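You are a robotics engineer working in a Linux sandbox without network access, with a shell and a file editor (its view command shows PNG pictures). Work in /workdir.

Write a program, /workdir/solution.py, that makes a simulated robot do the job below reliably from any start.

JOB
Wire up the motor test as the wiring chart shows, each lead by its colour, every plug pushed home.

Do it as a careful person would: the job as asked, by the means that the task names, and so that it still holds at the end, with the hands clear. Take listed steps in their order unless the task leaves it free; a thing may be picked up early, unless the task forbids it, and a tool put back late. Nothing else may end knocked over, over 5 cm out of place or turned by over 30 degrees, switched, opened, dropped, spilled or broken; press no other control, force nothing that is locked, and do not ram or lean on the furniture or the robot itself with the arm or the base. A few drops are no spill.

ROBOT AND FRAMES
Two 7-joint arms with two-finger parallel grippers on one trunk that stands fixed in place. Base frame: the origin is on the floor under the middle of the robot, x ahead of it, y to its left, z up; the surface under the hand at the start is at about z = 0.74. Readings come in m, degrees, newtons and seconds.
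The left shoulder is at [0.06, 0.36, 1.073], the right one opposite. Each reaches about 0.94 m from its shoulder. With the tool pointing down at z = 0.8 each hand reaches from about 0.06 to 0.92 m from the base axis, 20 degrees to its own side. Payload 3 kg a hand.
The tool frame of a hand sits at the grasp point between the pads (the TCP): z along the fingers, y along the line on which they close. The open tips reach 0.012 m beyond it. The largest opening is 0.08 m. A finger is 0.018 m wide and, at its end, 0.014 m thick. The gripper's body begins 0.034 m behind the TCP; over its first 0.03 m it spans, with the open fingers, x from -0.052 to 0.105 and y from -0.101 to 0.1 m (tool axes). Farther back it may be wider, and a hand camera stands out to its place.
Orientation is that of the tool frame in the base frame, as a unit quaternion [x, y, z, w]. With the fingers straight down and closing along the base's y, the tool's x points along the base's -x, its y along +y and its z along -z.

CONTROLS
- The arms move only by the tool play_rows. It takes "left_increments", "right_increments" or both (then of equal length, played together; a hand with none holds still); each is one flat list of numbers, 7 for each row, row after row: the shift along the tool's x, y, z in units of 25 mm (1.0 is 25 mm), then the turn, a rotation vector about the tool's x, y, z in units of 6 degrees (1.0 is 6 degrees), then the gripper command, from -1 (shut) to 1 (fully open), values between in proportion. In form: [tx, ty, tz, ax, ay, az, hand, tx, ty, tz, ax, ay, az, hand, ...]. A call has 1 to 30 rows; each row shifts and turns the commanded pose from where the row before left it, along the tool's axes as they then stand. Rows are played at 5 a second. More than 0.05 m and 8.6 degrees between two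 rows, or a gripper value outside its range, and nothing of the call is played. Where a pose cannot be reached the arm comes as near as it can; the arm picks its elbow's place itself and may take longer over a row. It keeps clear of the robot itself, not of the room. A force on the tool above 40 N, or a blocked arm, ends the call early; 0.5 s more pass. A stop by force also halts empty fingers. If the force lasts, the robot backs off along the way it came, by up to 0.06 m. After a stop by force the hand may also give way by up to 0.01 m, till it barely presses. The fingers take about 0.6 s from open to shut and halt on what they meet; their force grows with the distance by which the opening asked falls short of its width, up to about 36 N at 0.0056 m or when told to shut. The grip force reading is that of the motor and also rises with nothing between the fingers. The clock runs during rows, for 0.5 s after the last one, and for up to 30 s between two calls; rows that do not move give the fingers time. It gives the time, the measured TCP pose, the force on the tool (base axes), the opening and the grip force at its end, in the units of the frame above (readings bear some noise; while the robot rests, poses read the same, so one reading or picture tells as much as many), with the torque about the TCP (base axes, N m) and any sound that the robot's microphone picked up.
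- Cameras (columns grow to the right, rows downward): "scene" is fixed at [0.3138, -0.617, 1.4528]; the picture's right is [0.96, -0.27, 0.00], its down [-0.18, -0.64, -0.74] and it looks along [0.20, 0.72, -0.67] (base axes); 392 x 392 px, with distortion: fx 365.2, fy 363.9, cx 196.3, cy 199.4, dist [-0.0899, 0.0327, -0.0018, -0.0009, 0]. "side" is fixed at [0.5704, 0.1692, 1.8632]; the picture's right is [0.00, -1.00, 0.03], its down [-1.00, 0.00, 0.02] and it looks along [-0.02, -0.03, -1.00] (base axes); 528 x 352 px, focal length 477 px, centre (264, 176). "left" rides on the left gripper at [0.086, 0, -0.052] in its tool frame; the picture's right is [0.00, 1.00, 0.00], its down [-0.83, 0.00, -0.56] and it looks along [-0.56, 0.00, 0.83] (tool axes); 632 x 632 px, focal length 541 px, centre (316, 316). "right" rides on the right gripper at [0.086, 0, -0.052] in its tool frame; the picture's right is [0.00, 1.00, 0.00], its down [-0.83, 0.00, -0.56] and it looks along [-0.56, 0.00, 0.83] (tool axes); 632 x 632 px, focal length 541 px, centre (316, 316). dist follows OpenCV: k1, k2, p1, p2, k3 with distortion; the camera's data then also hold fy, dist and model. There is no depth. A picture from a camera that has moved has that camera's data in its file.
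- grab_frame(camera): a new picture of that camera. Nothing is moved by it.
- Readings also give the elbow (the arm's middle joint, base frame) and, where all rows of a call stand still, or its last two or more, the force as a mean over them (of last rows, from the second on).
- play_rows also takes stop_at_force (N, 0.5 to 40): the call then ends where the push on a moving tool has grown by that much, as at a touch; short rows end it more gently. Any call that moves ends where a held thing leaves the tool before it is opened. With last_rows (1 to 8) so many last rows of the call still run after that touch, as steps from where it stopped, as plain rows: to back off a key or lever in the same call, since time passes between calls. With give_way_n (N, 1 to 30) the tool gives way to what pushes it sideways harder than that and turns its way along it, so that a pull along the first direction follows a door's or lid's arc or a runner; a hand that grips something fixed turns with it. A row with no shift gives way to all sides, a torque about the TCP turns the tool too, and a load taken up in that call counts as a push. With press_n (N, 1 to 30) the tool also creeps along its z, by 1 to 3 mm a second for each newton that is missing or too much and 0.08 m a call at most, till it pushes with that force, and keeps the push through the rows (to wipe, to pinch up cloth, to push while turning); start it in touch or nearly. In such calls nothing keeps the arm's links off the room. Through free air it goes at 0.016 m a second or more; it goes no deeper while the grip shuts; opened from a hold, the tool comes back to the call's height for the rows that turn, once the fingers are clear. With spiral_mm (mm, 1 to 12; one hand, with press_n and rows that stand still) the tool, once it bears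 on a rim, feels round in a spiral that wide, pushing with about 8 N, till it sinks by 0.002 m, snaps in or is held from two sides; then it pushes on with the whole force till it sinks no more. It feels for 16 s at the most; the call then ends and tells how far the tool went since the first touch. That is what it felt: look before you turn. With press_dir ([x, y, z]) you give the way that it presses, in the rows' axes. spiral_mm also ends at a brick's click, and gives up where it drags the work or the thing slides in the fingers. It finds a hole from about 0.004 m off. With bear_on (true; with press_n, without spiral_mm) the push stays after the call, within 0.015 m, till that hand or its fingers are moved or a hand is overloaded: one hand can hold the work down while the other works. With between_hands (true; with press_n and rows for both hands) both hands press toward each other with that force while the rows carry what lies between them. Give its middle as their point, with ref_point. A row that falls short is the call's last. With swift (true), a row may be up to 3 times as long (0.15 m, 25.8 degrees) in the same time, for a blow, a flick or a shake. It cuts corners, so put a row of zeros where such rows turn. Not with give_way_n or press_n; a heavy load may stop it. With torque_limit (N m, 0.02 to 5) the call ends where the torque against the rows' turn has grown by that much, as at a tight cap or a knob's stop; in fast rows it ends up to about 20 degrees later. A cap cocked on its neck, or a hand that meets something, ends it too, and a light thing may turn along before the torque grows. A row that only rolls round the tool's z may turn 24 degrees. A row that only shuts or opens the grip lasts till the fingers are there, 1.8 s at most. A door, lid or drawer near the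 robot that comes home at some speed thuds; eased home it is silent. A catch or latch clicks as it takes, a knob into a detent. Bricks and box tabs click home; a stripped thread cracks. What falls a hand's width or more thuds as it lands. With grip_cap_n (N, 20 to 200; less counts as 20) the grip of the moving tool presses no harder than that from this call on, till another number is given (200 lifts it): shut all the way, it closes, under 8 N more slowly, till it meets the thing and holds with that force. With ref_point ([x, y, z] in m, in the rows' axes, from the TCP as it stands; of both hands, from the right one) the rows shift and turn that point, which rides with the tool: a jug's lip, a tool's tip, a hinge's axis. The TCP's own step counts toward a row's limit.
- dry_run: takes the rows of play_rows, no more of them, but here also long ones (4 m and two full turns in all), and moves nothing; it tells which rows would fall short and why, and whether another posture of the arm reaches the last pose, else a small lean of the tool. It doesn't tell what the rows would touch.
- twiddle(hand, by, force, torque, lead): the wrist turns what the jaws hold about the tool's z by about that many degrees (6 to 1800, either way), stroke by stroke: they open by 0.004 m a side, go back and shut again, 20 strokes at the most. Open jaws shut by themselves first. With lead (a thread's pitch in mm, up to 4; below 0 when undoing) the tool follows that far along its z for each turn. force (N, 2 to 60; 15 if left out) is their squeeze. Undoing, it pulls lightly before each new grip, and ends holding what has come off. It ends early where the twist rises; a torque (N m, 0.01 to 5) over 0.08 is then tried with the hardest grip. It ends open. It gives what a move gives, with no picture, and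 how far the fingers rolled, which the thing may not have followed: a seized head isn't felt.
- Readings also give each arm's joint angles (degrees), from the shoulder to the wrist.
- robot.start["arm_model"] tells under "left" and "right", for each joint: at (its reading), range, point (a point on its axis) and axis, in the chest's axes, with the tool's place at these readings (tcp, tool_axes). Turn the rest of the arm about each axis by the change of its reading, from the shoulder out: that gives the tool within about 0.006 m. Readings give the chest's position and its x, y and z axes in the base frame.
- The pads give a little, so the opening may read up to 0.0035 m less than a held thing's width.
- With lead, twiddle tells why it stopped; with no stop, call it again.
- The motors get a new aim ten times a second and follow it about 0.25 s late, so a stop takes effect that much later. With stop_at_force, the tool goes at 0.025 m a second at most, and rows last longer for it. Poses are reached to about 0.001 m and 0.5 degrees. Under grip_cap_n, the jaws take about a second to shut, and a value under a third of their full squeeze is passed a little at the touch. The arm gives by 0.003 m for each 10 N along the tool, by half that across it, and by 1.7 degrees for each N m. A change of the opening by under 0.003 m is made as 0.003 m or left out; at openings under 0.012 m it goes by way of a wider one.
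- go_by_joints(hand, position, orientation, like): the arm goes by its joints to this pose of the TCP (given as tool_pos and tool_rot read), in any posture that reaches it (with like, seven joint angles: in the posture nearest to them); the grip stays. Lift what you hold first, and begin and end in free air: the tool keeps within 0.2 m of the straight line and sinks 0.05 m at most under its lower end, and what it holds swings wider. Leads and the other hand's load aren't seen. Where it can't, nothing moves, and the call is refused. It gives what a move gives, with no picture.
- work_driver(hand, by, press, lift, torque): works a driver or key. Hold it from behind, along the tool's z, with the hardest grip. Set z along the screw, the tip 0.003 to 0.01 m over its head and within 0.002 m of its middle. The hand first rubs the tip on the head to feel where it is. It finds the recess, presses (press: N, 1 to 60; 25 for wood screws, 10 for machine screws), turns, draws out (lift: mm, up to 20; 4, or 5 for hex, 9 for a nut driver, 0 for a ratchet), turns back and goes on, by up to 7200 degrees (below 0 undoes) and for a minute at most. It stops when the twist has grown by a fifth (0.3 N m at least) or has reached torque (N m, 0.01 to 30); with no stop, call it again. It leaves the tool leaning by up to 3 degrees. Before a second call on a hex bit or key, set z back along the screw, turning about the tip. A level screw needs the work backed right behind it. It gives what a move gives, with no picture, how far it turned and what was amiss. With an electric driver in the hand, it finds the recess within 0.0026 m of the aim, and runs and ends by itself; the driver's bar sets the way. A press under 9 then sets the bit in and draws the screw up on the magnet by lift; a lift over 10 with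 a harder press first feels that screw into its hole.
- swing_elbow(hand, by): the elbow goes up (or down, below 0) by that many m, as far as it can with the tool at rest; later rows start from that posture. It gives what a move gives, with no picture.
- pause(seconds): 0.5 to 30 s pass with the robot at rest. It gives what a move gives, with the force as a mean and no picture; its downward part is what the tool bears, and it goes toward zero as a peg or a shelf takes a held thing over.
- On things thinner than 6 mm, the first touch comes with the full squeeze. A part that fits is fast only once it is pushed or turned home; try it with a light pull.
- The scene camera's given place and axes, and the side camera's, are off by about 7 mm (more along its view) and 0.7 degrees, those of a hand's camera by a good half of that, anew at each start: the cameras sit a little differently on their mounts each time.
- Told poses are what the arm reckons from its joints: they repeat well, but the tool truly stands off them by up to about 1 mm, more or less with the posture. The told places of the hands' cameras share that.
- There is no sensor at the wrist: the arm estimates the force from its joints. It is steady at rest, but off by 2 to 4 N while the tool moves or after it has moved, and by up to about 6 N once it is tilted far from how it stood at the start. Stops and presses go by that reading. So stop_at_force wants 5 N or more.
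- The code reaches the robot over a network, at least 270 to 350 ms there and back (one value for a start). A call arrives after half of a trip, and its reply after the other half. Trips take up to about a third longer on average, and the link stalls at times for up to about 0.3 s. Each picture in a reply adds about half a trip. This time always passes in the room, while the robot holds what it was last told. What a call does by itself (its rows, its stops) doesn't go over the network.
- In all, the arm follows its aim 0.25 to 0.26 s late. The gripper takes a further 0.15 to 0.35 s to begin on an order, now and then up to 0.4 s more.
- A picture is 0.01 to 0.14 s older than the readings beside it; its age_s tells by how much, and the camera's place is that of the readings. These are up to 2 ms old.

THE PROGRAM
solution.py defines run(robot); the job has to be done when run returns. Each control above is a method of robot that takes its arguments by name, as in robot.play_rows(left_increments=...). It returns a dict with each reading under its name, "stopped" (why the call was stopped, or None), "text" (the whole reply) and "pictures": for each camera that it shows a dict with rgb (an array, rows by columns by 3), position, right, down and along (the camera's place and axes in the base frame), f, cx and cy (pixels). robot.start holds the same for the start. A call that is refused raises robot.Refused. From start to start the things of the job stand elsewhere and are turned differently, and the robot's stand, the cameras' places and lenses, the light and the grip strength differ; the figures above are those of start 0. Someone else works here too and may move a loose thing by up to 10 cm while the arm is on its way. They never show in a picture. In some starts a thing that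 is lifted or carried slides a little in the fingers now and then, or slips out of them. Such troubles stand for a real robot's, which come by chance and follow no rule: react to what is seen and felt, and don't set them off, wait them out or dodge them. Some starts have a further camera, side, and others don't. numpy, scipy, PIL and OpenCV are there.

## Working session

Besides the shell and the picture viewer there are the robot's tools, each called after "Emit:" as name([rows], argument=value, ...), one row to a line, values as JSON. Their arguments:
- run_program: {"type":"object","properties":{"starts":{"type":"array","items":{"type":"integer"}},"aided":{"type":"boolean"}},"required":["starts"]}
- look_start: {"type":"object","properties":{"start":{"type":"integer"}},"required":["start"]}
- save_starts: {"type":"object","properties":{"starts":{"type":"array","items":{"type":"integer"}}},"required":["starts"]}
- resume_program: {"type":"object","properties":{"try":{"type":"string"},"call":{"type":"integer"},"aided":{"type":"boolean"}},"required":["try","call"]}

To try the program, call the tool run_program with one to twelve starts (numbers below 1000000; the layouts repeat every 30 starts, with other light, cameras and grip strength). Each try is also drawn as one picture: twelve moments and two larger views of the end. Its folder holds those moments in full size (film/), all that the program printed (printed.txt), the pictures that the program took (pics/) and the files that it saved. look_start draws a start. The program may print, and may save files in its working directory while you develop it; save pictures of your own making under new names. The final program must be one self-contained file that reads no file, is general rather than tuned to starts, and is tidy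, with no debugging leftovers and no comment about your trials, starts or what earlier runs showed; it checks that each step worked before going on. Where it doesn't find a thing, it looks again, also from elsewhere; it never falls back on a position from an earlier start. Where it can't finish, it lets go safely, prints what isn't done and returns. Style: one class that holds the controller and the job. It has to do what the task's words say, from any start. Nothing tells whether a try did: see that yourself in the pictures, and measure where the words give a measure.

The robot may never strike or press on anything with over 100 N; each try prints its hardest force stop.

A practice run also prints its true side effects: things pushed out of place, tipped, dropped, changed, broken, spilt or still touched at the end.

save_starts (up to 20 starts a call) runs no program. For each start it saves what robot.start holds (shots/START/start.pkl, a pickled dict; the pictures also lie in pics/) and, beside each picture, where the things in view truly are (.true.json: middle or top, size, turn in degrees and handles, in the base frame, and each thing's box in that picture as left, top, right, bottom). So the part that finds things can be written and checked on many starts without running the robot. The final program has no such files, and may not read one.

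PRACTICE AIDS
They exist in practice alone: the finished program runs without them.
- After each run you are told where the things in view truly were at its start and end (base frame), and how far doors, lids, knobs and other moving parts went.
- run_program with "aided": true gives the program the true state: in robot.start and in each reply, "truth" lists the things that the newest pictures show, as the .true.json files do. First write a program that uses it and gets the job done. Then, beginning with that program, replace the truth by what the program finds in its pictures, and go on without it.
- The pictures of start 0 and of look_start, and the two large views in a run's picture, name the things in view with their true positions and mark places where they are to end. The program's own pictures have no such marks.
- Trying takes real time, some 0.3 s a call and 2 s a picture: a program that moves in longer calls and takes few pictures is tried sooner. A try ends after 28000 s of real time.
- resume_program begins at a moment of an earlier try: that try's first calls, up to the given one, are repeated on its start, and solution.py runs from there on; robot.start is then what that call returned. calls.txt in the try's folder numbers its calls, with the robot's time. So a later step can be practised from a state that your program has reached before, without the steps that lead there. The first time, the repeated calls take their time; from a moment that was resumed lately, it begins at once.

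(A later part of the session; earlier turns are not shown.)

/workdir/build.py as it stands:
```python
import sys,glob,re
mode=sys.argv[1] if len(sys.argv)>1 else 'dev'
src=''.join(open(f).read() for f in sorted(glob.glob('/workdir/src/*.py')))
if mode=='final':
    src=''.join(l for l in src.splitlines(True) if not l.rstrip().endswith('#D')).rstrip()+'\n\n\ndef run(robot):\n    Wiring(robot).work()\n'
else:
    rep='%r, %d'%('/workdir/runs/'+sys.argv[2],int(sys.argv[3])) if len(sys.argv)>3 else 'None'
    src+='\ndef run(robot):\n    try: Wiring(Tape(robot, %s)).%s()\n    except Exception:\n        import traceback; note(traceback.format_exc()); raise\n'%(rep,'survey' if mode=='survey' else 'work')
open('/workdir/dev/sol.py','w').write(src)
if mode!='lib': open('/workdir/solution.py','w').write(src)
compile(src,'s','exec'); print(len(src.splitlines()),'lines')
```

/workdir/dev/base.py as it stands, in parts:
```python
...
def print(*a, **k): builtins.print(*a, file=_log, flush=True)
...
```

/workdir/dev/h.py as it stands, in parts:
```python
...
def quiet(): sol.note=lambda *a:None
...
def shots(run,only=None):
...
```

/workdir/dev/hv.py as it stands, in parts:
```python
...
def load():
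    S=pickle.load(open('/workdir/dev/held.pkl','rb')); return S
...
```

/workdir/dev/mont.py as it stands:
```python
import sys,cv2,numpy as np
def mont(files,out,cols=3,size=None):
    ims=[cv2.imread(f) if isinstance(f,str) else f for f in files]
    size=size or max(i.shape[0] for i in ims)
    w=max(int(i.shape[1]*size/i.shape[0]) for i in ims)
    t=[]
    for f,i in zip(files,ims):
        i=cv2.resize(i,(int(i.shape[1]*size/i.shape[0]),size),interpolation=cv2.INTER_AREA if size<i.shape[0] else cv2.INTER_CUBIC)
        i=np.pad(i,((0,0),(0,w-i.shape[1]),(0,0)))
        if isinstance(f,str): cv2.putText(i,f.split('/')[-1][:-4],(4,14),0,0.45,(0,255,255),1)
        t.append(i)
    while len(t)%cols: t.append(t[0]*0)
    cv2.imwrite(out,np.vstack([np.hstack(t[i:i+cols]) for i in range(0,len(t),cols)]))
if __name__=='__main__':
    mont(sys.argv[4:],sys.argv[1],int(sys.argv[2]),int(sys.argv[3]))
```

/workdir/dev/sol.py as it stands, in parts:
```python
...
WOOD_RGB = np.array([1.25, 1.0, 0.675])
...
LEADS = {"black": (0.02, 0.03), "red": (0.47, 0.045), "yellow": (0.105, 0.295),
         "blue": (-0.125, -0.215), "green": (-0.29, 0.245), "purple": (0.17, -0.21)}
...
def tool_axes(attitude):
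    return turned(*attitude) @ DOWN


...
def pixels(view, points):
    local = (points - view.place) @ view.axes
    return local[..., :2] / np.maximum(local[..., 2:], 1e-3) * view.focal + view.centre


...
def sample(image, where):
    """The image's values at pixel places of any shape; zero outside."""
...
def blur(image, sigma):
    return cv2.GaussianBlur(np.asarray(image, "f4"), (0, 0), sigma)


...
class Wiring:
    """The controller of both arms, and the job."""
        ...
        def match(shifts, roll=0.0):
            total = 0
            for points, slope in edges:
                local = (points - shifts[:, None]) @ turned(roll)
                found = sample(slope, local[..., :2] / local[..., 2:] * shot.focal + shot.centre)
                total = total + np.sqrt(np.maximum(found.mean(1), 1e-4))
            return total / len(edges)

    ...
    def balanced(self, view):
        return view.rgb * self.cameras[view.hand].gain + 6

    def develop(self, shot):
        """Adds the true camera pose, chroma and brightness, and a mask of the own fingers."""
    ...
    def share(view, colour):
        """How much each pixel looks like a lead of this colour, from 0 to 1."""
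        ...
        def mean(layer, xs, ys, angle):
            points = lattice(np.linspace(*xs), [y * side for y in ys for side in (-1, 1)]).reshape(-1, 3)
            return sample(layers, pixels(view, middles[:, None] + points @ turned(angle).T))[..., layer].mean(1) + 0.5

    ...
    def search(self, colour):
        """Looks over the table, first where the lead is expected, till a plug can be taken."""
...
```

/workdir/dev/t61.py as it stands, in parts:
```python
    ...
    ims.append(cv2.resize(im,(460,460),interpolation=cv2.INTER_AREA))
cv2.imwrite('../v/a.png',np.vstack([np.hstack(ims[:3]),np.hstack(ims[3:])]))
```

View /workdir/v/a.png

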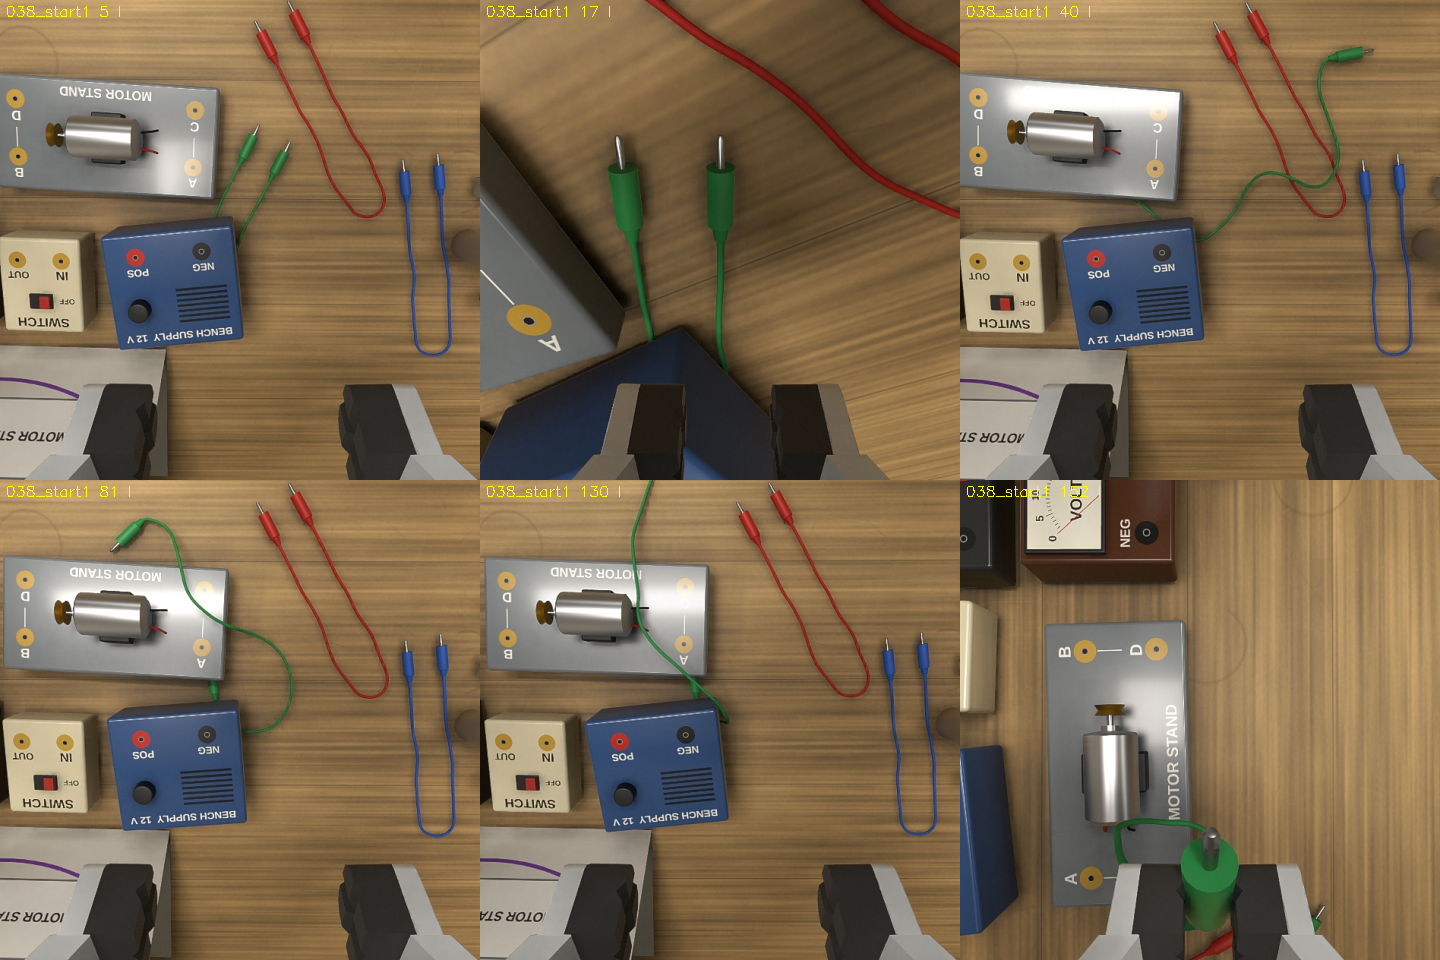

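```bash
cd /workdir; ls runs | sed 's/_start.*//' | sort | uniq -c | tail -16; du -sh runs; df -h . | tail -1; python3 build.py lib; cat > dev/pin1.py <<'E'
from h import *
import re,glob
quiet()
out=[]
for path in sorted(glob.glob('/workdir/runs/03[2-8]_start*')):
    run=os.path.basename(path)
    if not os.path.exists(path+'/log.txt'): continue
    L=open(path+'/log.txt').read().split('\n')
    cams={}
    for l in L:
        m=re.search(r'calibrate (\w+) \[(.*?)\] ([\d.]+) \[(.*?)\] \[(.*?)\]',l)
        if m:
            x=np.array(m[2].split(),float); table=np.array(m[5].split(),float); gain=WOOD_RGB/table; gain/=gain.mean()
            cams[m[1]]=Thing(shift=x[:3]/1000,roll=x[3],gain=gain.astype('f4'),level=float(table@gain+18),quality=float(m[3]))
    if len(cams)<2: continue
    items=[];col=None;name=None;held=None
    for l in L:
        m=re.search(r'===== (\w+)',l)
        if m: col=m[1]
        m=re.search(r'insert (\w+ \w+)',l)
        if m: name=m[1]
        m=re.match(r'\s*(\d+)\s+\d+ held .*front \[(.*?)\] slant ([-\d.]+)',l)
        if m: held=(int(m[1]),np.array(m[2].split(),float)/1000,float(m[3]))
        m=re.match(r'\s*(\d+)\s+\d+ ring ',l)
        if m and held and held[0]==int(m[1]): items.append((col,name)+held)
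    S={s.n:s for s in shots(run,[i[2] for i in items])}
    w=Wiring.__new__(Wiring); w.cameras=cams
    for col,name,n,front,slant in items:
        if n not in S: continue
        v=w.develop(S[n]); axis=np.array([np.sin(np.radians(slant)),0,np.cos(np.radians(slant))])
        P=front+np.arange(-0.006,0.026,0.00025)[::-1,None,None]*axis+np.arange(-0.025,0.025,0.00025)[None,:,None]*np.array([0,1,0])
        wh=pixels(v,P@v.tool_axes.T+v.tool)
        out.append(dict(run=run,n=n,col=col,name=name,z=v.tool[2],rgb=np.clip(sample(w.balanced(v).astype('f4'),wh)*1.5,0,255).astype('u1'),sh={c:(sample(w.share(v,c),wh)*255).astype('u1') for c in LEADS}))
    print(run,len(items),flush=True)
pickle.dump(out,open('/tmp/pins.pkl','wb'))
E
cd dev; time python3 pin1.py | tr '\n' ';'
```

```text
      1 023
      8 024
      8 025
      6 026
      6 027
      1 028
      1 029
      6 030
      2 031
      4 032
      9 033
      2 034
      4 035
     12 036
      4 037
     12 038
8.6G	runs
/dev/vda        252G   11G   71G  13% /
1803 lines
032_start12 0;032_start13 0;032_start21 0;032_start22 0;033_start14 21;033_start20 24;033_start22 25;033_start24 24;033_start25 29;033_start26 25;033_start27 20;033_start28 18;033_start29 18;034_start27 30;034_start29 25;035_start36 0;035_start39 0;035_start48 0;035_start53 0;036_start0 10;036_start1 8;036_start12 25;036_start13 0;036_start14 0;036_start2 27;036_start28 0;036_start3 2;036_start4 24;036_start5 12;036_start6 22;036_start7 0;037_start36 0;037_start38 0;037_start39 0;037_start40 0;038_start0 24;038_start1 28;038_start12 25;038_start13 24;038_start14 24;038_start28 25;038_start3 24;038_start5 24;038_start6 26;038_start7 25;038_start8 24;038_start9 24;
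real	0m56.878s
user	0m54.928s
sys	0m1.624s
```

```bash
cd /workdir/dev; cat > pin2.py <<'E'
from h import *
D=pickle.load(open('/tmp/pins.pkl','rb'))
al=np.arange(-0.006,0.026,0.00025)[::-1][:,None]; y=np.arange(-0.025,0.025,0.00025)[None,:]
zone=(al>0.002)&(al<0.016)&(np.abs(y)>0.0027)&(np.abs(y)<0.007)
R=[]
for a,b in zip(D,D[1:]):
    if a['run']==b['run'] and b['n']-a['n']==2 and a['z']-b['z']>0.03:
        best=max(((np.minimum(a['sh'][c],b['sh'][c])[zone]>128).mean(),c) for c in LEADS if c!='black' or a['col']=='black')
        own=(np.minimum(a['sh'][a['col']],b['sh'][a['col']])[zone]>128).mean()
        R.append((own,best,a,b))
R.sort(key=lambda r:-r[0]); print(len(R))
ims=[]
for own,best,a,b in R[:24]:
    print('%.2f'%own,'%.2f'%best[0],best[1],a['run'],a['n'],a['col'],a['name'])
    im=np.vstack([a['rgb'],b['rgb']])[...,::-1].copy(); cv2.putText(im,'%s %d %.2f'%(a['run'].replace('start',''),a['n'],own),(3,12),0,0.45,(0,255,255),1); ims.append(im)
cv2.imwrite('../v/a.png',np.vstack([np.hstack(ims[i:i+8]) for i in range(0,24,8)]))
E
python3 pin2.py
```

```text
327
0.35 0.35 yellow 038_start13 506 yellow switch OUT
0.30 0.30 purple 038_start1 297 purple voltmeter NEG
0.24 0.24 black 033_start25 277 black supply NEG
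0.23 0.23 purple 033_start25 141 purple stand C
0.23 0.23 purple 038_start14 148 purple voltmeter NEG
0.22 0.22 black 036_start5 183 black stand A
0.22 0.22 red 034_start29 471 red switch IN
0.17 0.17 yellow 034_start29 541 yellow switch OUT
0.17 0.17 black 033_start14 347 black stand A
0.15 0.15 blue 034_start27 399 blue ammeter NEG
0.15 0.15 red 034_start29 428 red supply POS
0.15 0.15 blue 038_start5 293 blue ammeter NEG
0.14 0.14 yellow 038_start1 681 yellow switch OUT
0.14 0.14 yellow 034_start27 546 yellow switch OUT
0.14 0.14 red 038_start13 434 red switch IN
0.13 0.13 black 038_start8 290 black supply NEG
0.13 0.13 black 033_start27 295 black supply NEG
0.13 0.13 black 034_start27 264 black supply NEG
0.13 0.13 black 034_start29 296 black supply NEG
0.13 0.13 black 038_start9 228 black supply NEG
0.12 0.12 yellow 033_start24 399 yellow ammeter POS
0.12 0.12 green 033_start25 71 green voltmeter POS
0.12 0.12 yellow 036_start12 459 yellow ammeter POS
0.12 0.12 black 038_start1 438 black supply NEG
```

View /workdir/v/a.png

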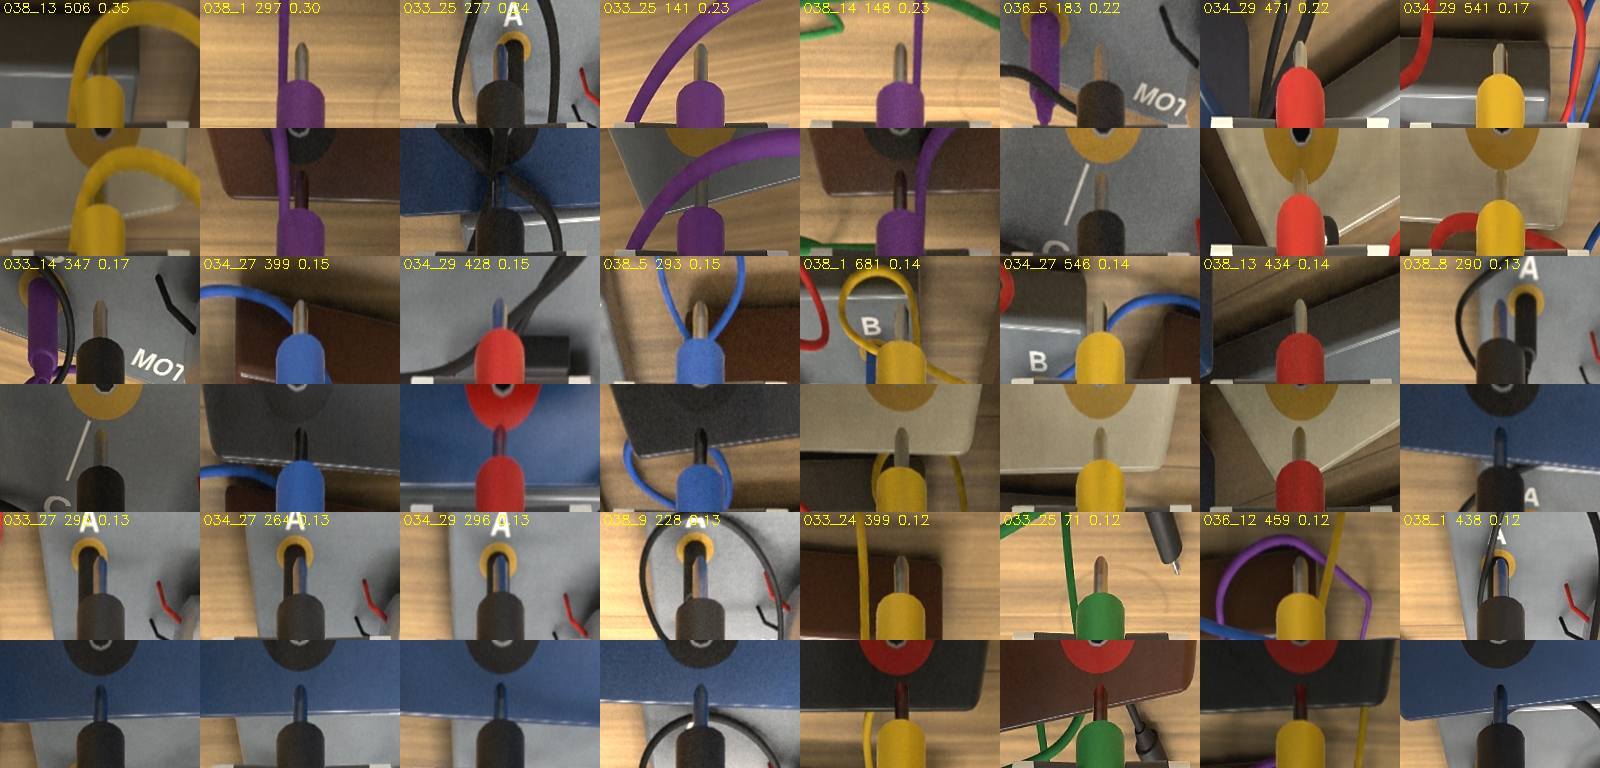

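```bash
cd /workdir/dev; cat > pin2.py <<'E'
from h import *
D=pickle.load(open('/tmp/pins.pkl','rb'))
al=np.arange(-0.006,0.026,0.00025)[::-1][:,None]; y=np.arange(-0.025,0.025,0.00025)[None,:]
zone=(al>0.0065)&(al<0.0155)&(np.abs(y)<0.005)
R=[]
def thick(d): return cv2.blur(d['sh'][d['col']].astype('f4')/255,(12,12))
for a,b in zip(D,D[1:]):
    if a['run']==b['run'] and b['n']-a['n']==2 and a['z']-b['z']>0.03:
        ta,tb=thick(a)[zone].max(),thick(b)[zone].max()
        R.append((min(ta,tb),(ta,tb),a,b))
R.sort(key=lambda r:-r[0]); print(len(R))
ims=[]
for own,best,a,b in R[:16]:
    print('%.2f'%own,np.round(best,2),a['run'],a['n'],a['col'],a['name'])
    im=np.vstack([a['rgb'],b['rgb']])[...,::-1].copy(); cv2.putText(im,'%s %d %.2f'%(a['run'].replace('start',''),a['n'],own),(3,12),0,0.45,(0,255,255),1); ims.append(im)
R.sort(key=lambda r:-r[1][1])
for own,best,a,b in R[:16]:
    print('%.2f'%own,np.round(best,2),a['run'],a['n'],a['col'],a['name'])
    im=np.vstack([a['rgb'],b['rgb']])[...,::-1].copy(); cv2.putText(im,'%s %d %.2f'%(a['run'].replace('start',''),a['n'],best[1]),(3,12),0,0.45,(0,255,255),1); ims.append(im)
cv2.imwrite('../v/a.png',np.vstack([np.hstack(ims[i:i+8]) for i in range(0,32,8)]))
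E
python3 pin2.py
```

```text
327
1.00 [1. 1.] 034_start29 471 red switch IN
0.99 [0.99 0.99] 038_start13 506 yellow switch OUT
0.98 [0.98 0.98] 033_start25 141 purple stand C
0.98 [0.99 0.98] 038_start28 487 yellow switch OUT
0.97 [0.98 0.97] 033_start25 277 black supply NEG
0.95 [0.95 0.95] 038_start9 228 black supply NEG
0.92 [0.99 0.92] 033_start26 184 black stand A
0.91 [0.91 0.99] 038_start3 288 black stand A
0.91 [0.91 1.  ] 038_start5 190 black stand A
0.90 [0.9  0.91] 038_start13 258 black stand A
0.89 [0.89 0.92] 038_start1 241 green voltmeter POS
0.88 [0.88 1.  ] 038_start9 191 black stand A
0.84 [0.99 0.84] 036_start4 255 black stand A
0.82 [0.82 0.98] 038_start8 255 black stand A
0.79 [1.   0.79] 036_start5 183 black stand A
0.76 [0.91 0.76] 034_start27 399 blue ammeter NEG
0.88 [0.88 1.  ] 038_start9 191 black stand A
0.55 [0.55 1.  ] 033_start22 251 black stand A
1.00 [1. 1.] 034_start29 471 red switch IN
0.65 [0.65 1.  ] 038_start6 228 black stand A
0.91 [0.91 1.  ] 038_start5 190 black stand A
0.44 [0.44 1.  ] 038_start28 228 black stand A
0.31 [0.31 0.99] 038_start7 232 black stand A
0.91 [0.91 0.99] 038_start3 288 black stand A
0.44 [0.44 0.99] 033_start24 177 black stand A
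0.70 [0.7  0.99] 038_start1 297 purple voltmeter NEG
0.58 [0.58 0.99] 036_start6 214 black stand A
0.25 [0.25 0.99] 038_start12 228 black stand A
0.99 [0.99 0.99] 038_start13 506 yellow switch OUT
0.98 [0.98 0.98] 033_start25 141 purple stand C
0.02 [0.02 0.98] 033_start28 77 green stand D
0.82 [0.82 0.98] 038_start8 255 black stand A
```

View /workdir/v/a.png

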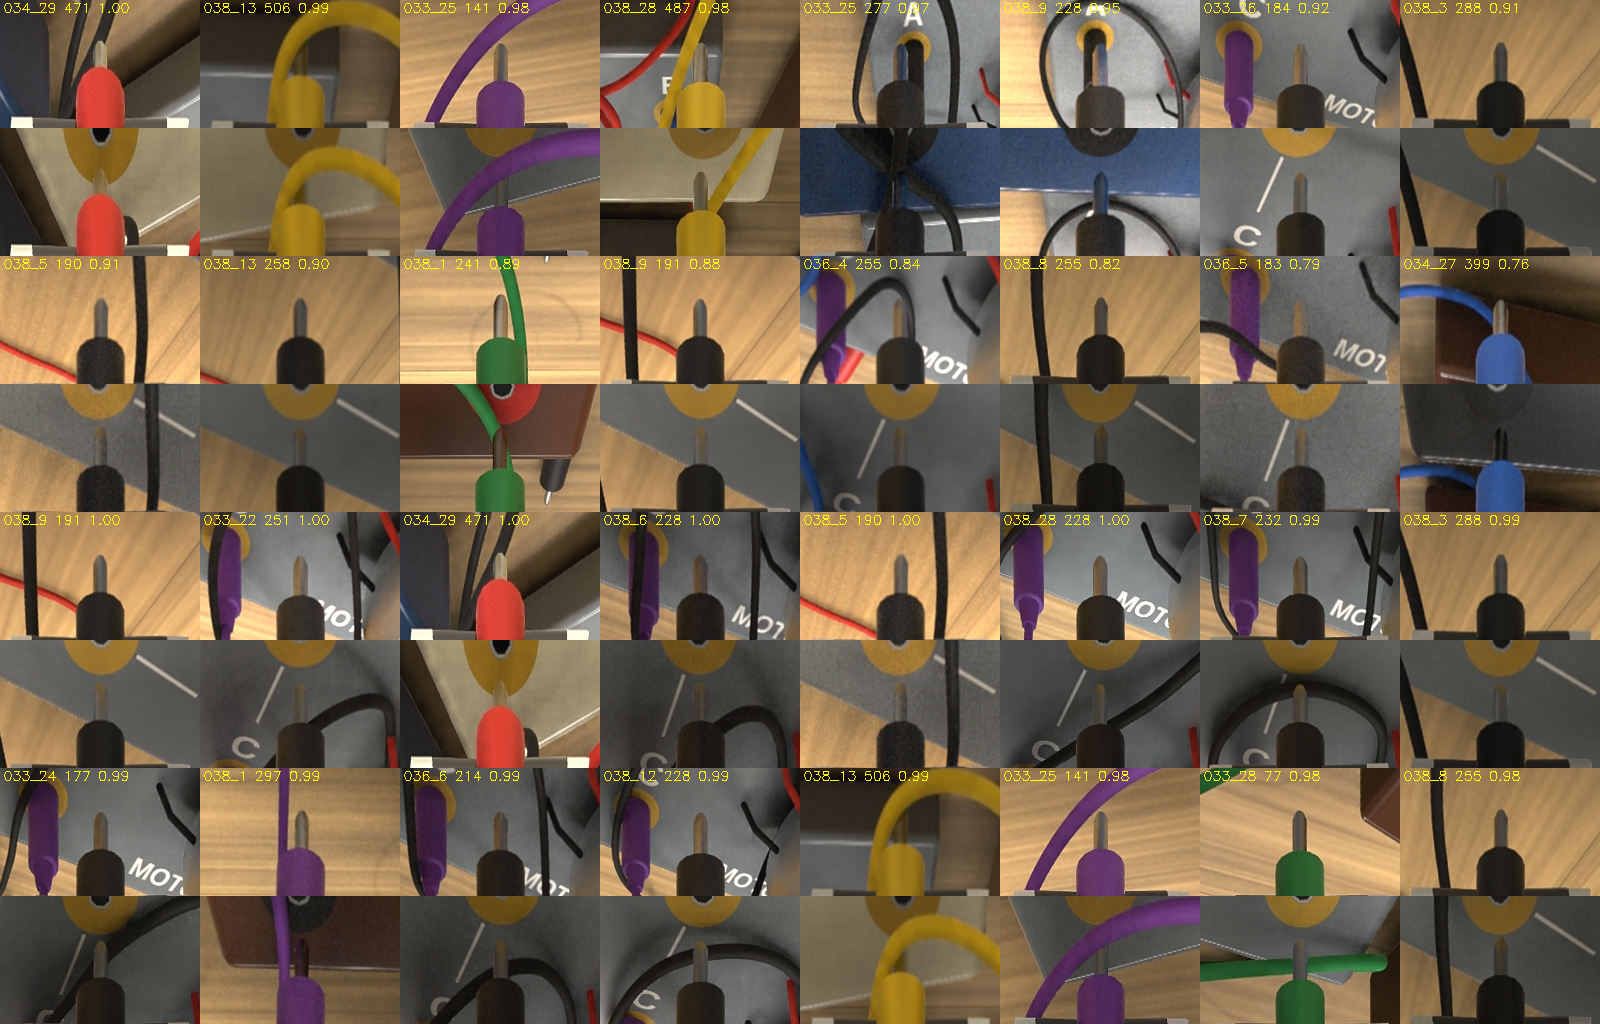

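```bash
cd /workdir; cat build.py; cat dev/ed.py; sed -n 200,460p src/c_vision.py
```

```text
import sys,glob,re
mode=sys.argv[1] if len(sys.argv)>1 else 'dev'
src=''.join(open(f).read() for f in sorted(glob.glob('/workdir/src/*.py')))
if mode=='final':
    src=''.join(l for l in src.splitlines(True) if not l.rstrip().endswith('#D')).rstrip()+'\n\n\ndef run(robot):\n    Wiring(robot).work()\n'
else:
    rep='%r, %d'%('/workdir/runs/'+sys.argv[2],int(sys.argv[3])) if len(sys.argv)>3 else 'None'
    src+='\ndef run(robot):\n    try: Wiring(Tape(robot, %s)).%s()\n    except Exception:\n        import traceback; note(traceback.format_exc()); raise\n'%(rep,'survey' if mode=='survey' else 'work')
open('/workdir/dev/sol.py','w').write(src)
if mode!='lib': open('/workdir/solution.py','w').write(src)
compile(src,'s','exec'); print(len(src.splitlines()),'lines')
def sub(f, old, new, cnt=1):
    s=open(f).read(); assert s.count(old)>=1, old; open(f,'w').write(s.replace(old,new,cnt))
def between(f, a, b, new):
    s=open(f).read(); i=s.index(a); j=s.index(b,i) if b else len(s); open(f,'w').write(s[:i]+new+s[j:])
A='/workdir/src/a_head.py'; B='/workdir/src/b_motion.py'; D='/workdir/src/d_job.py'; C='/workdir/src/c_vision.py'; Z='/workdir/src/z_dev.py'
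        """Takes the best set of matches in which no two boxes share a place."""
        def matches(name):
            if name not in self.boxes:
                return self.match_box(name, views)
            known, signs = self.boxes[name], self.signs(self.boxes[name], views)
            known.score = 0.3 + 0.4 * signs.mean()
            return [known] if signs.min() > 0.5 else self.match_box(name, views) + [known]

        sets = [boxes for boxes in product(*map(matches, BOXES))
                if all(span(self.on_box(a, 0.03, 0), self.on_box(b, 0.03, 0)) > 0.08
                       for a, b in combinations(boxes, 2))]
        if sets:
            self.boxes = {box.name: box for box in max(sets, key=lambda boxes: sum(b.score for b in boxes))}
        return bool(sets)

    def set_by_rings(self, box, views):
        """Shifts and turns a box onto the rings of its empty sockets."""
        planned, found = [], []
        for label, (x, y, _) in BOXES[box.name]["sockets"].items():
            if f"{box.name} {label}" not in self.home:
                centre, clearness = max((self.find_ring(view, self.on_box(box, x, y), 0.008) for view in views),
                                        key=lambda ring: ring[1])
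                if clearness > 0.07:
                    planned.append([x, y, 0])
                    found.append(centre)
        if len(found) > 1:
            a, b = np.array(planned) - np.mean(planned, 0), np.array(found) - np.mean(found, 0)
            box.yaw = bearing([(a * b).sum(), np.cross(a, b)[:, 2].sum()])
        if found:
            box.place = np.mean(found, 0) - turned(box.yaw) @ np.mean(planned, 0)

    def read_chart(self, view, foot):
        """Pairs the terminals by the colours of their dots on the chart, which leans near foot."""
        size = view.focal / np.linalg.norm(view.place - foot)
        paper = ((np.linalg.norm(view.tones[..., :2] - PAINTS["white"][:2], axis=2) < 0.05)
                 & (view.tones[..., 2] > np.percentile(view.tones[..., 2], 95) - 0.55)).astype("u1")
        clear = view.free * self.off_solids(view)
        _, labels, stats, _ = cv2.connectedComponentsWithStats(cv2.morphologyEx(
            cv2.morphologyEx(paper * (clear > 0), cv2.MORPH_CLOSE, np.ones((5, 5))),
            cv2.MORPH_OPEN, np.ones((5, 5))))
        if len(stats) < 2:
            return {}
        sheet = np.zeros(paper.shape, "f4")
        cv2.fillConvexPoly(sheet, cv2.convexHull(cv2.findNonZero(
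            (labels == 1 + stats[1:, cv2.CC_STAT_AREA].argmax()).astype("u1"))), 1.0)
        steps = np.arange(-16, 17) / size
        radius = np.linalg.norm(lattice(steps, steps), axis=2)
        disc, halo = (radius < 0.0042).astype("f4"), ((radius > 0.008) & (radius < 0.012)).astype("f4")
        around = cv2.filter2D(paper.astype("f4"), -1, halo / halo.sum())
        white = np.median(view.tones[(sheet > 0) & (paper > 0)], 0)
        ink = np.clip((white[2] - 0.6 - view.tones[..., 2]) / 0.4, 0, 1) * (
            np.linalg.norm(view.tones[..., :2] - white[:2], axis=2) < 0.08)
        hues = {colour: unit(np.array(chroma) - white[:2]) for colour, chroma in LEADS.items() if colour != "black"}
        tint = view.tones[..., :2] - white[:2]
        dots = []
        for colour in LEADS:
            dyed = ink if colour == "black" else np.clip(
                np.linalg.norm(tint, axis=2) / 0.08 - 0.7, 0, 1) * (unit(tint) @ hues[colour] > 0.9)
            score = cv2.filter2D(dyed.astype("f4"), -1, disc / disc.sum()) * np.minimum(around / 0.6, 1)
            score = blur(score * sheet * clear, 1)
            for i, j in peaks(score, 2, int(0.015 * size)):
                dots.append(Thing(colour=colour, score=score[i, j], place=on_plane(
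                    view, (j, i), foot, unit(np.array([-1.0, 0.0, 0.6])))))
        note("dots", [(d.colour[:3], round(float(d.score), 2)) for d in dots])  #D
        if min(dot.score for dot in dots) < 0.55:
            return {}

        def misfit(row):
            places = np.array([dot.place for dot in row])
            return np.linalg.svd(places - places.mean(0))[1][1]

        back = sorted(min(combinations(dots, 6), key=misfit), key=lambda dot: -dot.place[1])
        along = unit(back[-1].place - back[0].place)
        front = sorted((dot for dot in dots if all(dot is not b for b in back)), key=lambda dot: dot.place @ along)

        def depth(dot):
            return np.linalg.norm(np.cross(dot.place - back[0].place, along))

        note('chart', misfit(back), [d.colour[:3] for d in back], [(d.colour[:3], round(depth(d), 3)) for d in front])  #D
        if misfit(back) > 0.022 or min(depth(dot) for dot in front) < 0.02:
            return {}
        order = back + sorted(front[:2], key=depth) + sorted(front[2:4], key=depth) + front[4:]
        names = BACK_ROW + ["stand A", "stand C", "stand B", "stand D", "voltmeter NEG", "voltmeter POS"]
        return {colour: [name for name, dot in zip(names, order) if dot.colour == colour] for colour in LEADS}

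    def find_plugs(self, view, colour, ground=TABLE):
        """The plugs of a colour that lie flat on ground of this height, the clearest first."""
        share = self.share(view, colour) * view.free
        steps = np.arange(-0.4, 0.4, 0.0015)
        floor = lattice(steps, steps) + on_plane(view, view.centre, (ground + RADIUS) * UP)
        where = pixels(view, floor)
        image = sample(share, where)
        likely = (blur(image, 2) > 0.5) & (blur(image, 10) < 0.6) & (sample(self.off_solids(view, ground, 0), where) > 0.5)
        middles = floor[likely]
        middles = middles[(self.ground(middles) == ground) & within(middles, WORKTOP)]
        layers = np.dstack([share, np.maximum(share, 0.5 * (1 - view.free))]) - 0.5

        def mean(layer, xs, ys, angle):
            points = lattice(np.linspace(*xs), [y * side for y in ys for side in (-1, 1)]).reshape(-1, 3)
            return sample(layers, pixels(view, middles[:, None] + points @ turned(angle).T))[..., layer].mean(1) + 0.5

        scores = np.zeros((36, len(middles)))
        for k in range(36 if len(middles) else 0):
            barrel = mean(0, (-0.012, 0.012, 7), (0.001, 0.004), k * 10)
            flanks = mean(1, (-0.017, 0.017, 8), (0.0085, 0.011), k * 10)
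            front = mean(1, (0.019, 0.026, 3), (0.003, 0.005), k * 10)
            neck = mean(0, (-0.028, -0.017, 5), (0.001,), k * 10)
            shoulders = mean(1, (-0.031, -0.022, 3), (0.005, 0.0075), k * 10)
            scores[k] = (barrel - flanks) * (1 - 0.8 * front) * (1 - 0.7 * shoulders) * (0.4 + 0.6 * neck)
        plugs = []
        while len(plugs) < 6 and scores.size and scores.max() > 0.3:
            k, n = np.unravel_index(scores.argmax(), scores.shape)
            axis = heading(k * 10)
            guess = Thing(colour=colour, front=middles[n] + axis * BARREL / 2, axis=axis)
            plug = self.fit_plug(view, guess, turned(k * 10), (3, 3, 0.3, 1, 10))
            plug.score = scores[k, n] * (0.6 * plug.sides + 0.4 * plug.face) * (0.4 + 0.3 * sum(self.ends(view, plug)))
            plug.ground = ground
            plug.parts = (scores[k, n], *self.ends(view, plug))  #D
            plugs.append(plug)
            scores[:, within((middles - middles[n]) @ turned(k * 10), (-0.028, 0.015, -0.008, 0.008))] = 0
        return sorted((plug for plug in plugs if plug.score > 0.2), key=lambda plug: -plug.score)

    def plugs_in(self, view, colour, ground):
        """The same, worked out once for each view, and each with its view."""
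        if (colour, ground) not in view.plugs:
            view.plugs[colour, ground] = self.find_plugs(view, colour, ground)
        return [Thing(view=view, **vars(plug)) for plug in view.plugs[colour, ground]]

    def follow_cable(self, plug):
        """Follows the cable behind a lying plug; yields the length from the barrel, the place and the way."""
        share, bends = blur(self.share(plug.view, plug.colour) * plug.view.free, 1), np.arange(-40, 41, 4)
        place, angle = plug.front - plug.axis * 0.042 - UP * 0.003, bearing(-plug.axis)
        for length in np.arange(0.035, 0.17, 0.007):
            ways = np.array([heading(angle + bend) for bend in bends])
            ahead = place + ways[:, None] * np.linspace(0.004, 0.016, 7)[:, None]
            seen = sample(share, pixels(plug.view, ahead)).mean(1) - 0.002 * np.abs(bends)
            if seen.max() < 0.2:
                return
            angle += bends[seen.argmax()]
            place = place + 0.007 * heading(angle)
            yield length, place, angle

    def ends(self, view, plug):
        """How clearly a lying plug has a pin before it and a cable behind it, each from 0 to 1."""
        frame = turned(bearing(plug.axis))
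        lengths = np.linspace(0.002, 0.022, 9)[:, None] * [1, 0, 0] + np.array([0, -0.005, 0.005])[:, None, None] * [0, 1, 0]
        tails = np.array([lengths @ turned(180 + bend).T + [-back, shift, -0.002] for bend in range(-120, 121, 6)
                          for back in (0.04, 0.046) for shift in (-0.002, 0, 0.002)])
        where = pixels(view, plug.front + tails @ frame.T)
        if plug.colour == "black":
            seen = -sample(view.tones[..., 2], where) / 0.4
        else:
            seen = sample(self.share(view, plug.colour), where) / 0.6
        ridge = np.where(sample(view.free, where[:, 0]) > 0.5, np.clip(seen[:, 0] - seen[:, 1:].max(1), 0, 1), 0.6)
        strip = lattice(np.linspace(0.006, 0.012, 5), [-0.0045, -0.001, 0, 0.001, 0.0045])
        tones = sample(view.tones * np.float32([1, 1, 0.15]), pixels(view, plug.front + strip @ frame.T))
        contrast = np.linalg.norm(tones[:, 1:4, None] - tones[:, None, ::4], axis=3).min(2).max(1)
        return float(np.clip(contrast / 0.07, 0, 1).mean()), float(ridge.mean(1).max())

    @staticmethod
    def outline(view, front, axis):
        """Pixels on a plug's outline and their outward normals, for one pose or many."""
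        along, radius, angle, end = SPOTS.T[..., None]
        axis = axis[..., None, :]
        centres = front[..., None, :] + along * axis
        ahead = ((view.place - centres) * axis).sum(-1, keepdims=True)
        toward = view.place - centres - ahead * axis
        grazing = np.minimum(radius / np.linalg.norm(toward, axis=-1, keepdims=True), 0.99)
        near = np.where(end == 0, grazing, -np.sign(ahead) * end * np.cos(np.radians(angle)))
        radial = near * unit(toward) + np.sign(angle) * np.sqrt(1 - near ** 2) * np.cross(axis, unit(toward))
        points = centres + radius * radial
        tangent = np.where(end == 0, axis, np.cross(axis, radial))
        outward = np.where(end == 0, radial, end * axis)
        where = pixels(view, points)
        normal = unit(pixels(view, points + 1e-4 * tangent) - where)[..., ::-1] * [1, -1]
        return where, normal * np.sign(((pixels(view, points + 1e-4 * outward) - where) * normal).sum(-1))[..., None]

    def trace(self, view, colour, where, normal, scope):
        """Moves outline pixels along their normals onto the barrel's edge; tells how sure each is."""
        offsets = np.arange(-scope, scope + 0.01, 0.5)
        normal = normal[:, None]
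        line = where[:, None] + offsets[:, None] * normal
        outside, inside = np.sqrt(sample(self.balanced(view), [line + 1.2 * normal, line - 1.2 * normal]))
        contrast = np.linalg.norm(outside - inside, axis=2)
        share = self.share(view, colour)
        drop = sample(share, line - 3 * normal) - sample(share, line + 3 * normal)
        merit = (np.minimum(contrast, 2 + 0.2 * contrast) * np.clip(drop + 0.1, 0, 0.5)
                 * np.exp(-0.5 * (offsets / scope) ** 2))
        rough = offsets[merit.argmax(1)]
        weight = (contrast * np.exp(-0.5 * ((offsets - rough[:, None]) / 2) ** 2)) ** 4 + 1e-9
        offset = (weight * offsets).sum(1) / weight.sum(1)
        return where + offset[:, None] * normal[:, 0], np.clip((merit.max(1) - 0.15) / 0.4, 0, 1)

    def fit_plug(self, view, plug, frame, leeway):
        """Fits a barrel to the edges in a view.

        The frame's first axis lies along the plug. The leeway is how far off the guess may be: in
        shifts along the frame's axes (mm), then in turns about its second and third (degrees).
        """
        leeway = np.array(leeway, float)

        def posed(x):
            axis = Rotation.from_rotvec(frame @ [0, x[3], x[4]], degrees=True).apply(plug.axis)
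            return plug.front + frame @ x[:3] / 1000 + (axis - plug.axis) * BARREL / 2, axis

        def misses(x):
            return ((self.outline(view, *posed(x))[0] - edges) * normals).sum(1)

        def residuals(x):
            miss = misses(x)
            return np.append(0.85 * trust * np.sign(miss) * np.sqrt(np.log1p(miss ** 2)), x / leeway)

        x = np.zeros(5)
        for scope in (0.004, 0.002, 0.0008):
            where, normals = self.outline(view, *posed(x))
            edges, trust = self.trace(view, plug.colour, where, normals,
                                      2 + scope * view.focal / np.linalg.norm(view.place - plug.front))
            trust[ON_PIN] = 0
            x = least_squares(residuals, x, x_scale=leeway, max_nfev=15, xtol=1e-3, ftol=1e-3).x
        agree = trust * (np.abs(misses(x)) < 1.5)
        front, axis = posed(x)
        return Thing(colour=plug.colour, front=front, axis=axis,
                     sides=float(agree[PARTS == "sides"].mean()), face=float(agree[PARTS == "face"].mean()))

    def edges(self, view, colour, columns):
        """Edge strength in 16 directions: of the edges that lead out of this colour, and of all."""
        def slopes(image):
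            return np.stack([cv2.Sobel(image, cv2.CV_32F, *order)[:, columns] / 8 for order in ((1, 0), (0, 1))], -1)

        light = slopes(np.sqrt(blur(self.balanced(view), 1)))
        own = slopes(blur(-1.5 * view.tones[..., 2] if colour == "black" else self.share(view, colour), 1.5))
        maps = []
        for angle in np.arange(16) * 22.5:
            across, along = turned(angle).T[:2, :2].astype("f4")
            step = np.maximum(np.linalg.norm(light @ across, axis=2) - 0.7 * np.linalg.norm(light @ along, axis=2), 0)
            strength = 1.25 * step / (step + 0.25)
            maps.append([strength * np.clip(own @ across / -0.04, 0, 1), strength])
        return np.array(maps)

    def find_held(self, view, plug, turns):
        """Finds a plug between the pads, where it may have slid and turned by one of these angles."""
        side, middle = view.tool_axes[:, 1], self.middle(plug)
        sight = unit(middle - view.place)
        frame = np.array([np.cross(side, sight), sight, side]) / 1000
        first = int(np.clip(pixels(view, middle)[0] - 100, 0, view.free.shape[1] - 200))
        sharp = self.edges(view, plug.colour, slice(first, first + 200))
        broad = np.array([[cv2.dilate(image, np.ones((5, 7))) for image in pair] for pair in sharp])
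        share = blur(self.share(view, plug.colour), 2) - 0.5

        def posed(x):
            axes = Rotation.from_rotvec(x[:, 3:] * side, degrees=True).apply(plug.axis)
            return middle + x[:, :3] @ frame + axes * BARREL / 2, axes

        def merit(x, maps):
            fronts, axes = posed(x)
            where, normal = self.outline(view, fronts, axes)
            way = np.round(np.arctan2(normal[..., 1], normal[..., 0]) * 8 / np.pi).astype(int) % 16
            column, row = np.clip(np.round(where) - [first, 0], 0, [199, len(share) - 1]).astype(int).transpose(2, 0, 1)
            cosine = axes @ -sight
            sine = np.sqrt(1 - cosine ** 2)
            shown = ~ON_PIN | (np.outer(sine, SPOTS[:, 0] - 0.0005) > -RADIUS * cosine[:, None])
```

```bash
cd /workdir; sed -n 460,520p src/c_vision.py; awk '$1>=488 && $1<=506' runs/038_start13/log.txt | cut -c1-170; sed -n '500,507p' runs/038_start13/calls.txt | cut -c1-120
```

```text
            shown = ~ON_PIN | (np.outer(sine, SPOTS[:, 0] - 0.0005) > -RADIUS * cosine[:, None])
            seen = maps[way, ON_PIN.astype(int), row, column] * shown
            left, right = np.split((seen - 0.45 * shown)[:, PARTS == "pin"], 2, 1)
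            neck, pin = (sample(share, pixels(view, fronts + axes * length)) for length in (-0.04, 0.01))
            shift = x[:, :3] @ frame
            sag = np.abs((np.cross(axes, side) * shift).sum(1))
            return (sum(weight * seen[:, PARTS == part].mean(1)
                        for part, weight in (("sides", 1), ("face", 1.2), ("back", 0.8), ("tip", 0.5)))
                    + 0.06 * sine * (left + right + 2 * np.minimum(left, right)).sum(1) + 0.3 * (neck - pin)
                    - 0.012 * np.minimum(np.abs(x[:, 3]), 20 + 0.2 * np.abs(x[:, 3]))
                    - 30 * np.linalg.norm(shift, axis=1) - 60 * np.minimum(sag, 0.004))

        grid = np.array(list(product(range(-10, 11), (-4, 0, 4), (-1, 0, 1), turns)), float)
        scores = np.concatenate([merit(part, broad) for part in np.array_split(grid, 21)])
        found, chance = [], np.random.default_rng(0)
        for _ in range(4):
            best = grid[scores.argmax()]
            scores[(np.abs(grid - best) < [2.5, 9, 9, 11]).all(1)] = -np.inf
            for spread in (1, 0.6, 0.35, 0.2):
                near = best + chance.normal(size=(200, 4)) * [0.6, 2, 0.5, 3 * (len(turns) > 1)] * spread
                best = near[np.argsort(merit(near, sharp))[-8:]].mean(0)
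            found.append(best)
        fronts, axes = posed(np.array(found))
        scores = merit(np.array(found), sharp)
        return Thing(colour=plug.colour, front=fronts[scores.argmax()], axis=axes[scores.argmax()], score=scores.max())

    def ground(self, points):
        """Height of the table or of the box top under these points."""
        height = np.full(points.shape[:-1], TABLE)
        for name, box in self.boxes.items():
            height[within((points - box.place) @ turned(box.yaw), BOXES[name]["body"])] = BOXES[name]["top"]
        return height

    def off_solids(self, view, ground=TABLE, margin=0.005):
        """Mask of the pixels that show no box or seated plug that rises above this ground."""
        mask = np.ones(view.free.shape, "f4")
        for origin, yaw, (x0, x1, y0, y1), top in self.solids():
            if top > ground:
                corners = np.array(list(product((x0 - margin, x1 + margin), (y0 - margin, y1 + margin), (ground, top))))
                where = pixels(view, corners @ turned(yaw).T + origin * [1, 1, 0])
                cv2.fillConvexPoly(mask, cv2.convexHull(np.clip(where, -1e4, 1e4).astype("i4")), 0.0)
        return mask

    def stands_at(self, view, place, colour):
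        """How much of an upright plug a view shows at this place, from 0 to 1."""
        steps = np.arange(-0.006, 0.0061, 0.002)
        feet = lattice(steps, steps).reshape(-1, 1, 3) + place
        where = pixels(view, feet + np.linspace(0.003, 0.036, 12)[:, None] * UP)
        return float(sample(blur(self.share(view, colour) * view.free, 2), where).mean(1).max())

488 1030    move right [ 0.5867 -0.3829  0.7551] [65.  0.  0.] err [ 0.3 -0.2  0.1] F [-4.2  0.1 -0.4] w 0.0204 q [ -3  32   0 129  -1  19 -67]
489 1032    fingers right 0 0.0107 27.7
490 1034    move right [ 0.5867 -0.3829  0.8051] [65.  0.  0.] err [ 0.6 -0.2  0.4] F [-3.4  0.6 -1.5] w 0.0107 q [ -4  24   1 131   0  25 -67]
491 1036    move right [ 0.5926 -0.3755  0.97  ] [65.  0.  0.] err [-1.1  0.1  0. ] F [-2.   1.5 -1.2] w 0.0107 q [ -3   5   2 129  -1  46 -66]
492 1040    swing right [ 0.5915 -0.3754  0.97  ] [-35.   0.   0.] [  1   5  -2 129   0  47  33] None
493 1042    move right [ 0.55   -0.1558  1.0295] [-90.   0.  35.] err [0.8 0.4 0.7] F [-4.   3.5  0.5] w 0.0107 q [  9  -2   6 132  46  50  75]
493 1042    move left [0.55   0.0694 1.087 ] [-90.   0. -75.] err [ 0.2  0.8 -0.8] F [-3.2 -1.8  1.6] w 0.0263 q [  19    2   -5  130   88   70 -130]
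494 1042 held score 3.86 sides 0.58 face 1.00 front [13.2  0.4  8.4] slant 89.4 TRUE [[3.1, 0.1, 8.5, -16.0, 124]]
495 1045    move left [ 0.5514 -0.1243  1.0364] [-90.   0. -76.] err [ 0.4  0.3 -0.1] F [-0.5 -3.6  2. ] w 0.0263 q [  30   19    6  113  103   53 -133]
496 1047    fingers left 0 0.0022 27.9
497 1048    fingers right 0.03 0.0296 0.1
498 1052    move right [ 0.5513 -0.1571  1.019 ] [-90.   0. 125.] err [ 0.5 -0.6  0.2] F [-3.8  7.7  0.7] w 0.0296 q [ -9  33   7 126 100 120  24]
499 1052 held score 0.00 sides 1.00 face 1.00 front [-0.9  0.5 20.8] slant -0.6 TRUE [[-0.8, 0.2, 11.3, -16.0, 124]]
500 1054    fingers right 0 0.0111 27.8
501 1055    fingers left 0.026 0.0263 0.1
502 1057    move left [ 0.5524 -0.0665  1.0508] [-90.   0. -76.] err [-1.3 -0.7 -0.2] F [-0.4 -5.5  0.2] w 0.0263 q [  26   13    4  120   99   58 -132]
503 1061    move right [ 0.5515 -0.1576  1.0191] [-45.   0.   0.] err [0.2 1.  0.6] F [-4.6 -0.4  1.2] w 0.0111 q [ 18   1   5 126   0  54  67]
503 1061    move left [0.42 0.48 1.1 ] [-90.   0.   0.] err [ 2.1  1.  -1.2] F [ 0.2 -0.2  1.2] w 0.0263 q [ -10  -31   -8  144   -4   66 -105]
503 1061 insert switch OUT right yaw 180.0
504 1067    swing right [ 0.7556 -0.0504  0.9678] [180.   0.   1.] [  22   46    3   65   -3   69 -154] None
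505 1068    move right [ 0.7556 -0.0504  0.8888] [180.   0.   1.] err [0.7 0.1 0.4] F [-2.5  1.7 -0.3] w 0.0111 q [  21   51    4   69   -4   60 -154]
506 1068 held score 1.97 sides 0.62 face 0.58 front [-1.9  0.4 21.2] slant -5.8 TRUE [[-0.4, -0.3, 12.2, -262.0, 1]]
506 1068 ring [-0.9 -1.6  0. ] 0.25
500 1053.8 s play_rows
501 1055.4 s play_rows
502 1056.6 s play_rows
503 1060.8 s play_rows
504 1067.0 s go_by_joints
505 1068.5 s play_rows
506 1068.8 s grab_frame
507 1071.1 s play_rows
```

```bash
cd /workdir/dev; cat > pin2.py <<'E'
from h import *
D=pickle.load(open('/tmp/pins.pkl','rb'))
al=np.arange(-0.006,0.026,0.00025)[::-1]; y=np.arange(-0.025,0.025,0.00025)
R=[]
def thick(d):
    s=d['sh'][d['col']].astype('f4')/255
    s=cv2.blur(s,(1,10))[(al>0.008)&(al<0.017)]
    return min(s[:,np.abs(y-o).argmin()].max() for o in (-0.003,0,0.003))
for a,b in zip(D,D[1:]):
    if a['run']==b['run'] and b['n']-a['n']==2 and a['z']-b['z']>0.03:
        R.append((thick(a),thick(b),a,b))
R.sort(key=lambda r:-r[0]); print(len(R))
ims=[]
for own,best,a,b in R[:16]:
    print('%.2f'%own,np.round(best,2),a['run'],a['n'],a['col'],a['name'])
    im=np.vstack([a['rgb'],b['rgb']])[...,::-1].copy(); cv2.putText(im,'%s %d %.2f'%(a['run'].replace('start',''),a['n'],own),(3,12),0,0.45,(0,255,255),1); ims.append(im)
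cv2.imwrite('../v/a.png',np.vstack([np.hstack(ims[i:i+8]) for i in range(0,16,8)]))
E
python3 pin2.py
```

```text
327
0.99 0.5 036_start5 183 black stand A
0.95 0.1 038_start9 266 blue stand B
0.94 0.17 033_start24 210 black supply NEG
0.94 0.02 036_start4 297 black supply NEG
0.84 0.05 038_start28 261 black supply NEG
0.84 0.1 033_start27 295 black supply NEG
0.68 0.13 033_start29 326 black supply NEG
0.65 0.06 033_start22 319 blue stand B
0.58 0.42 034_start29 471 red switch IN
0.57 0.0 033_start26 184 black stand A
0.55 0.99 038_start13 506 yellow switch OUT
0.48 0.02 038_start13 292 black supply NEG
0.46 0.09 033_start22 285 black supply NEG
0.43 0.02 036_start2 260 black supply NEG
0.42 0.95 033_start25 277 black supply NEG
0.41 0.12 036_start6 274 black supply NEG
```

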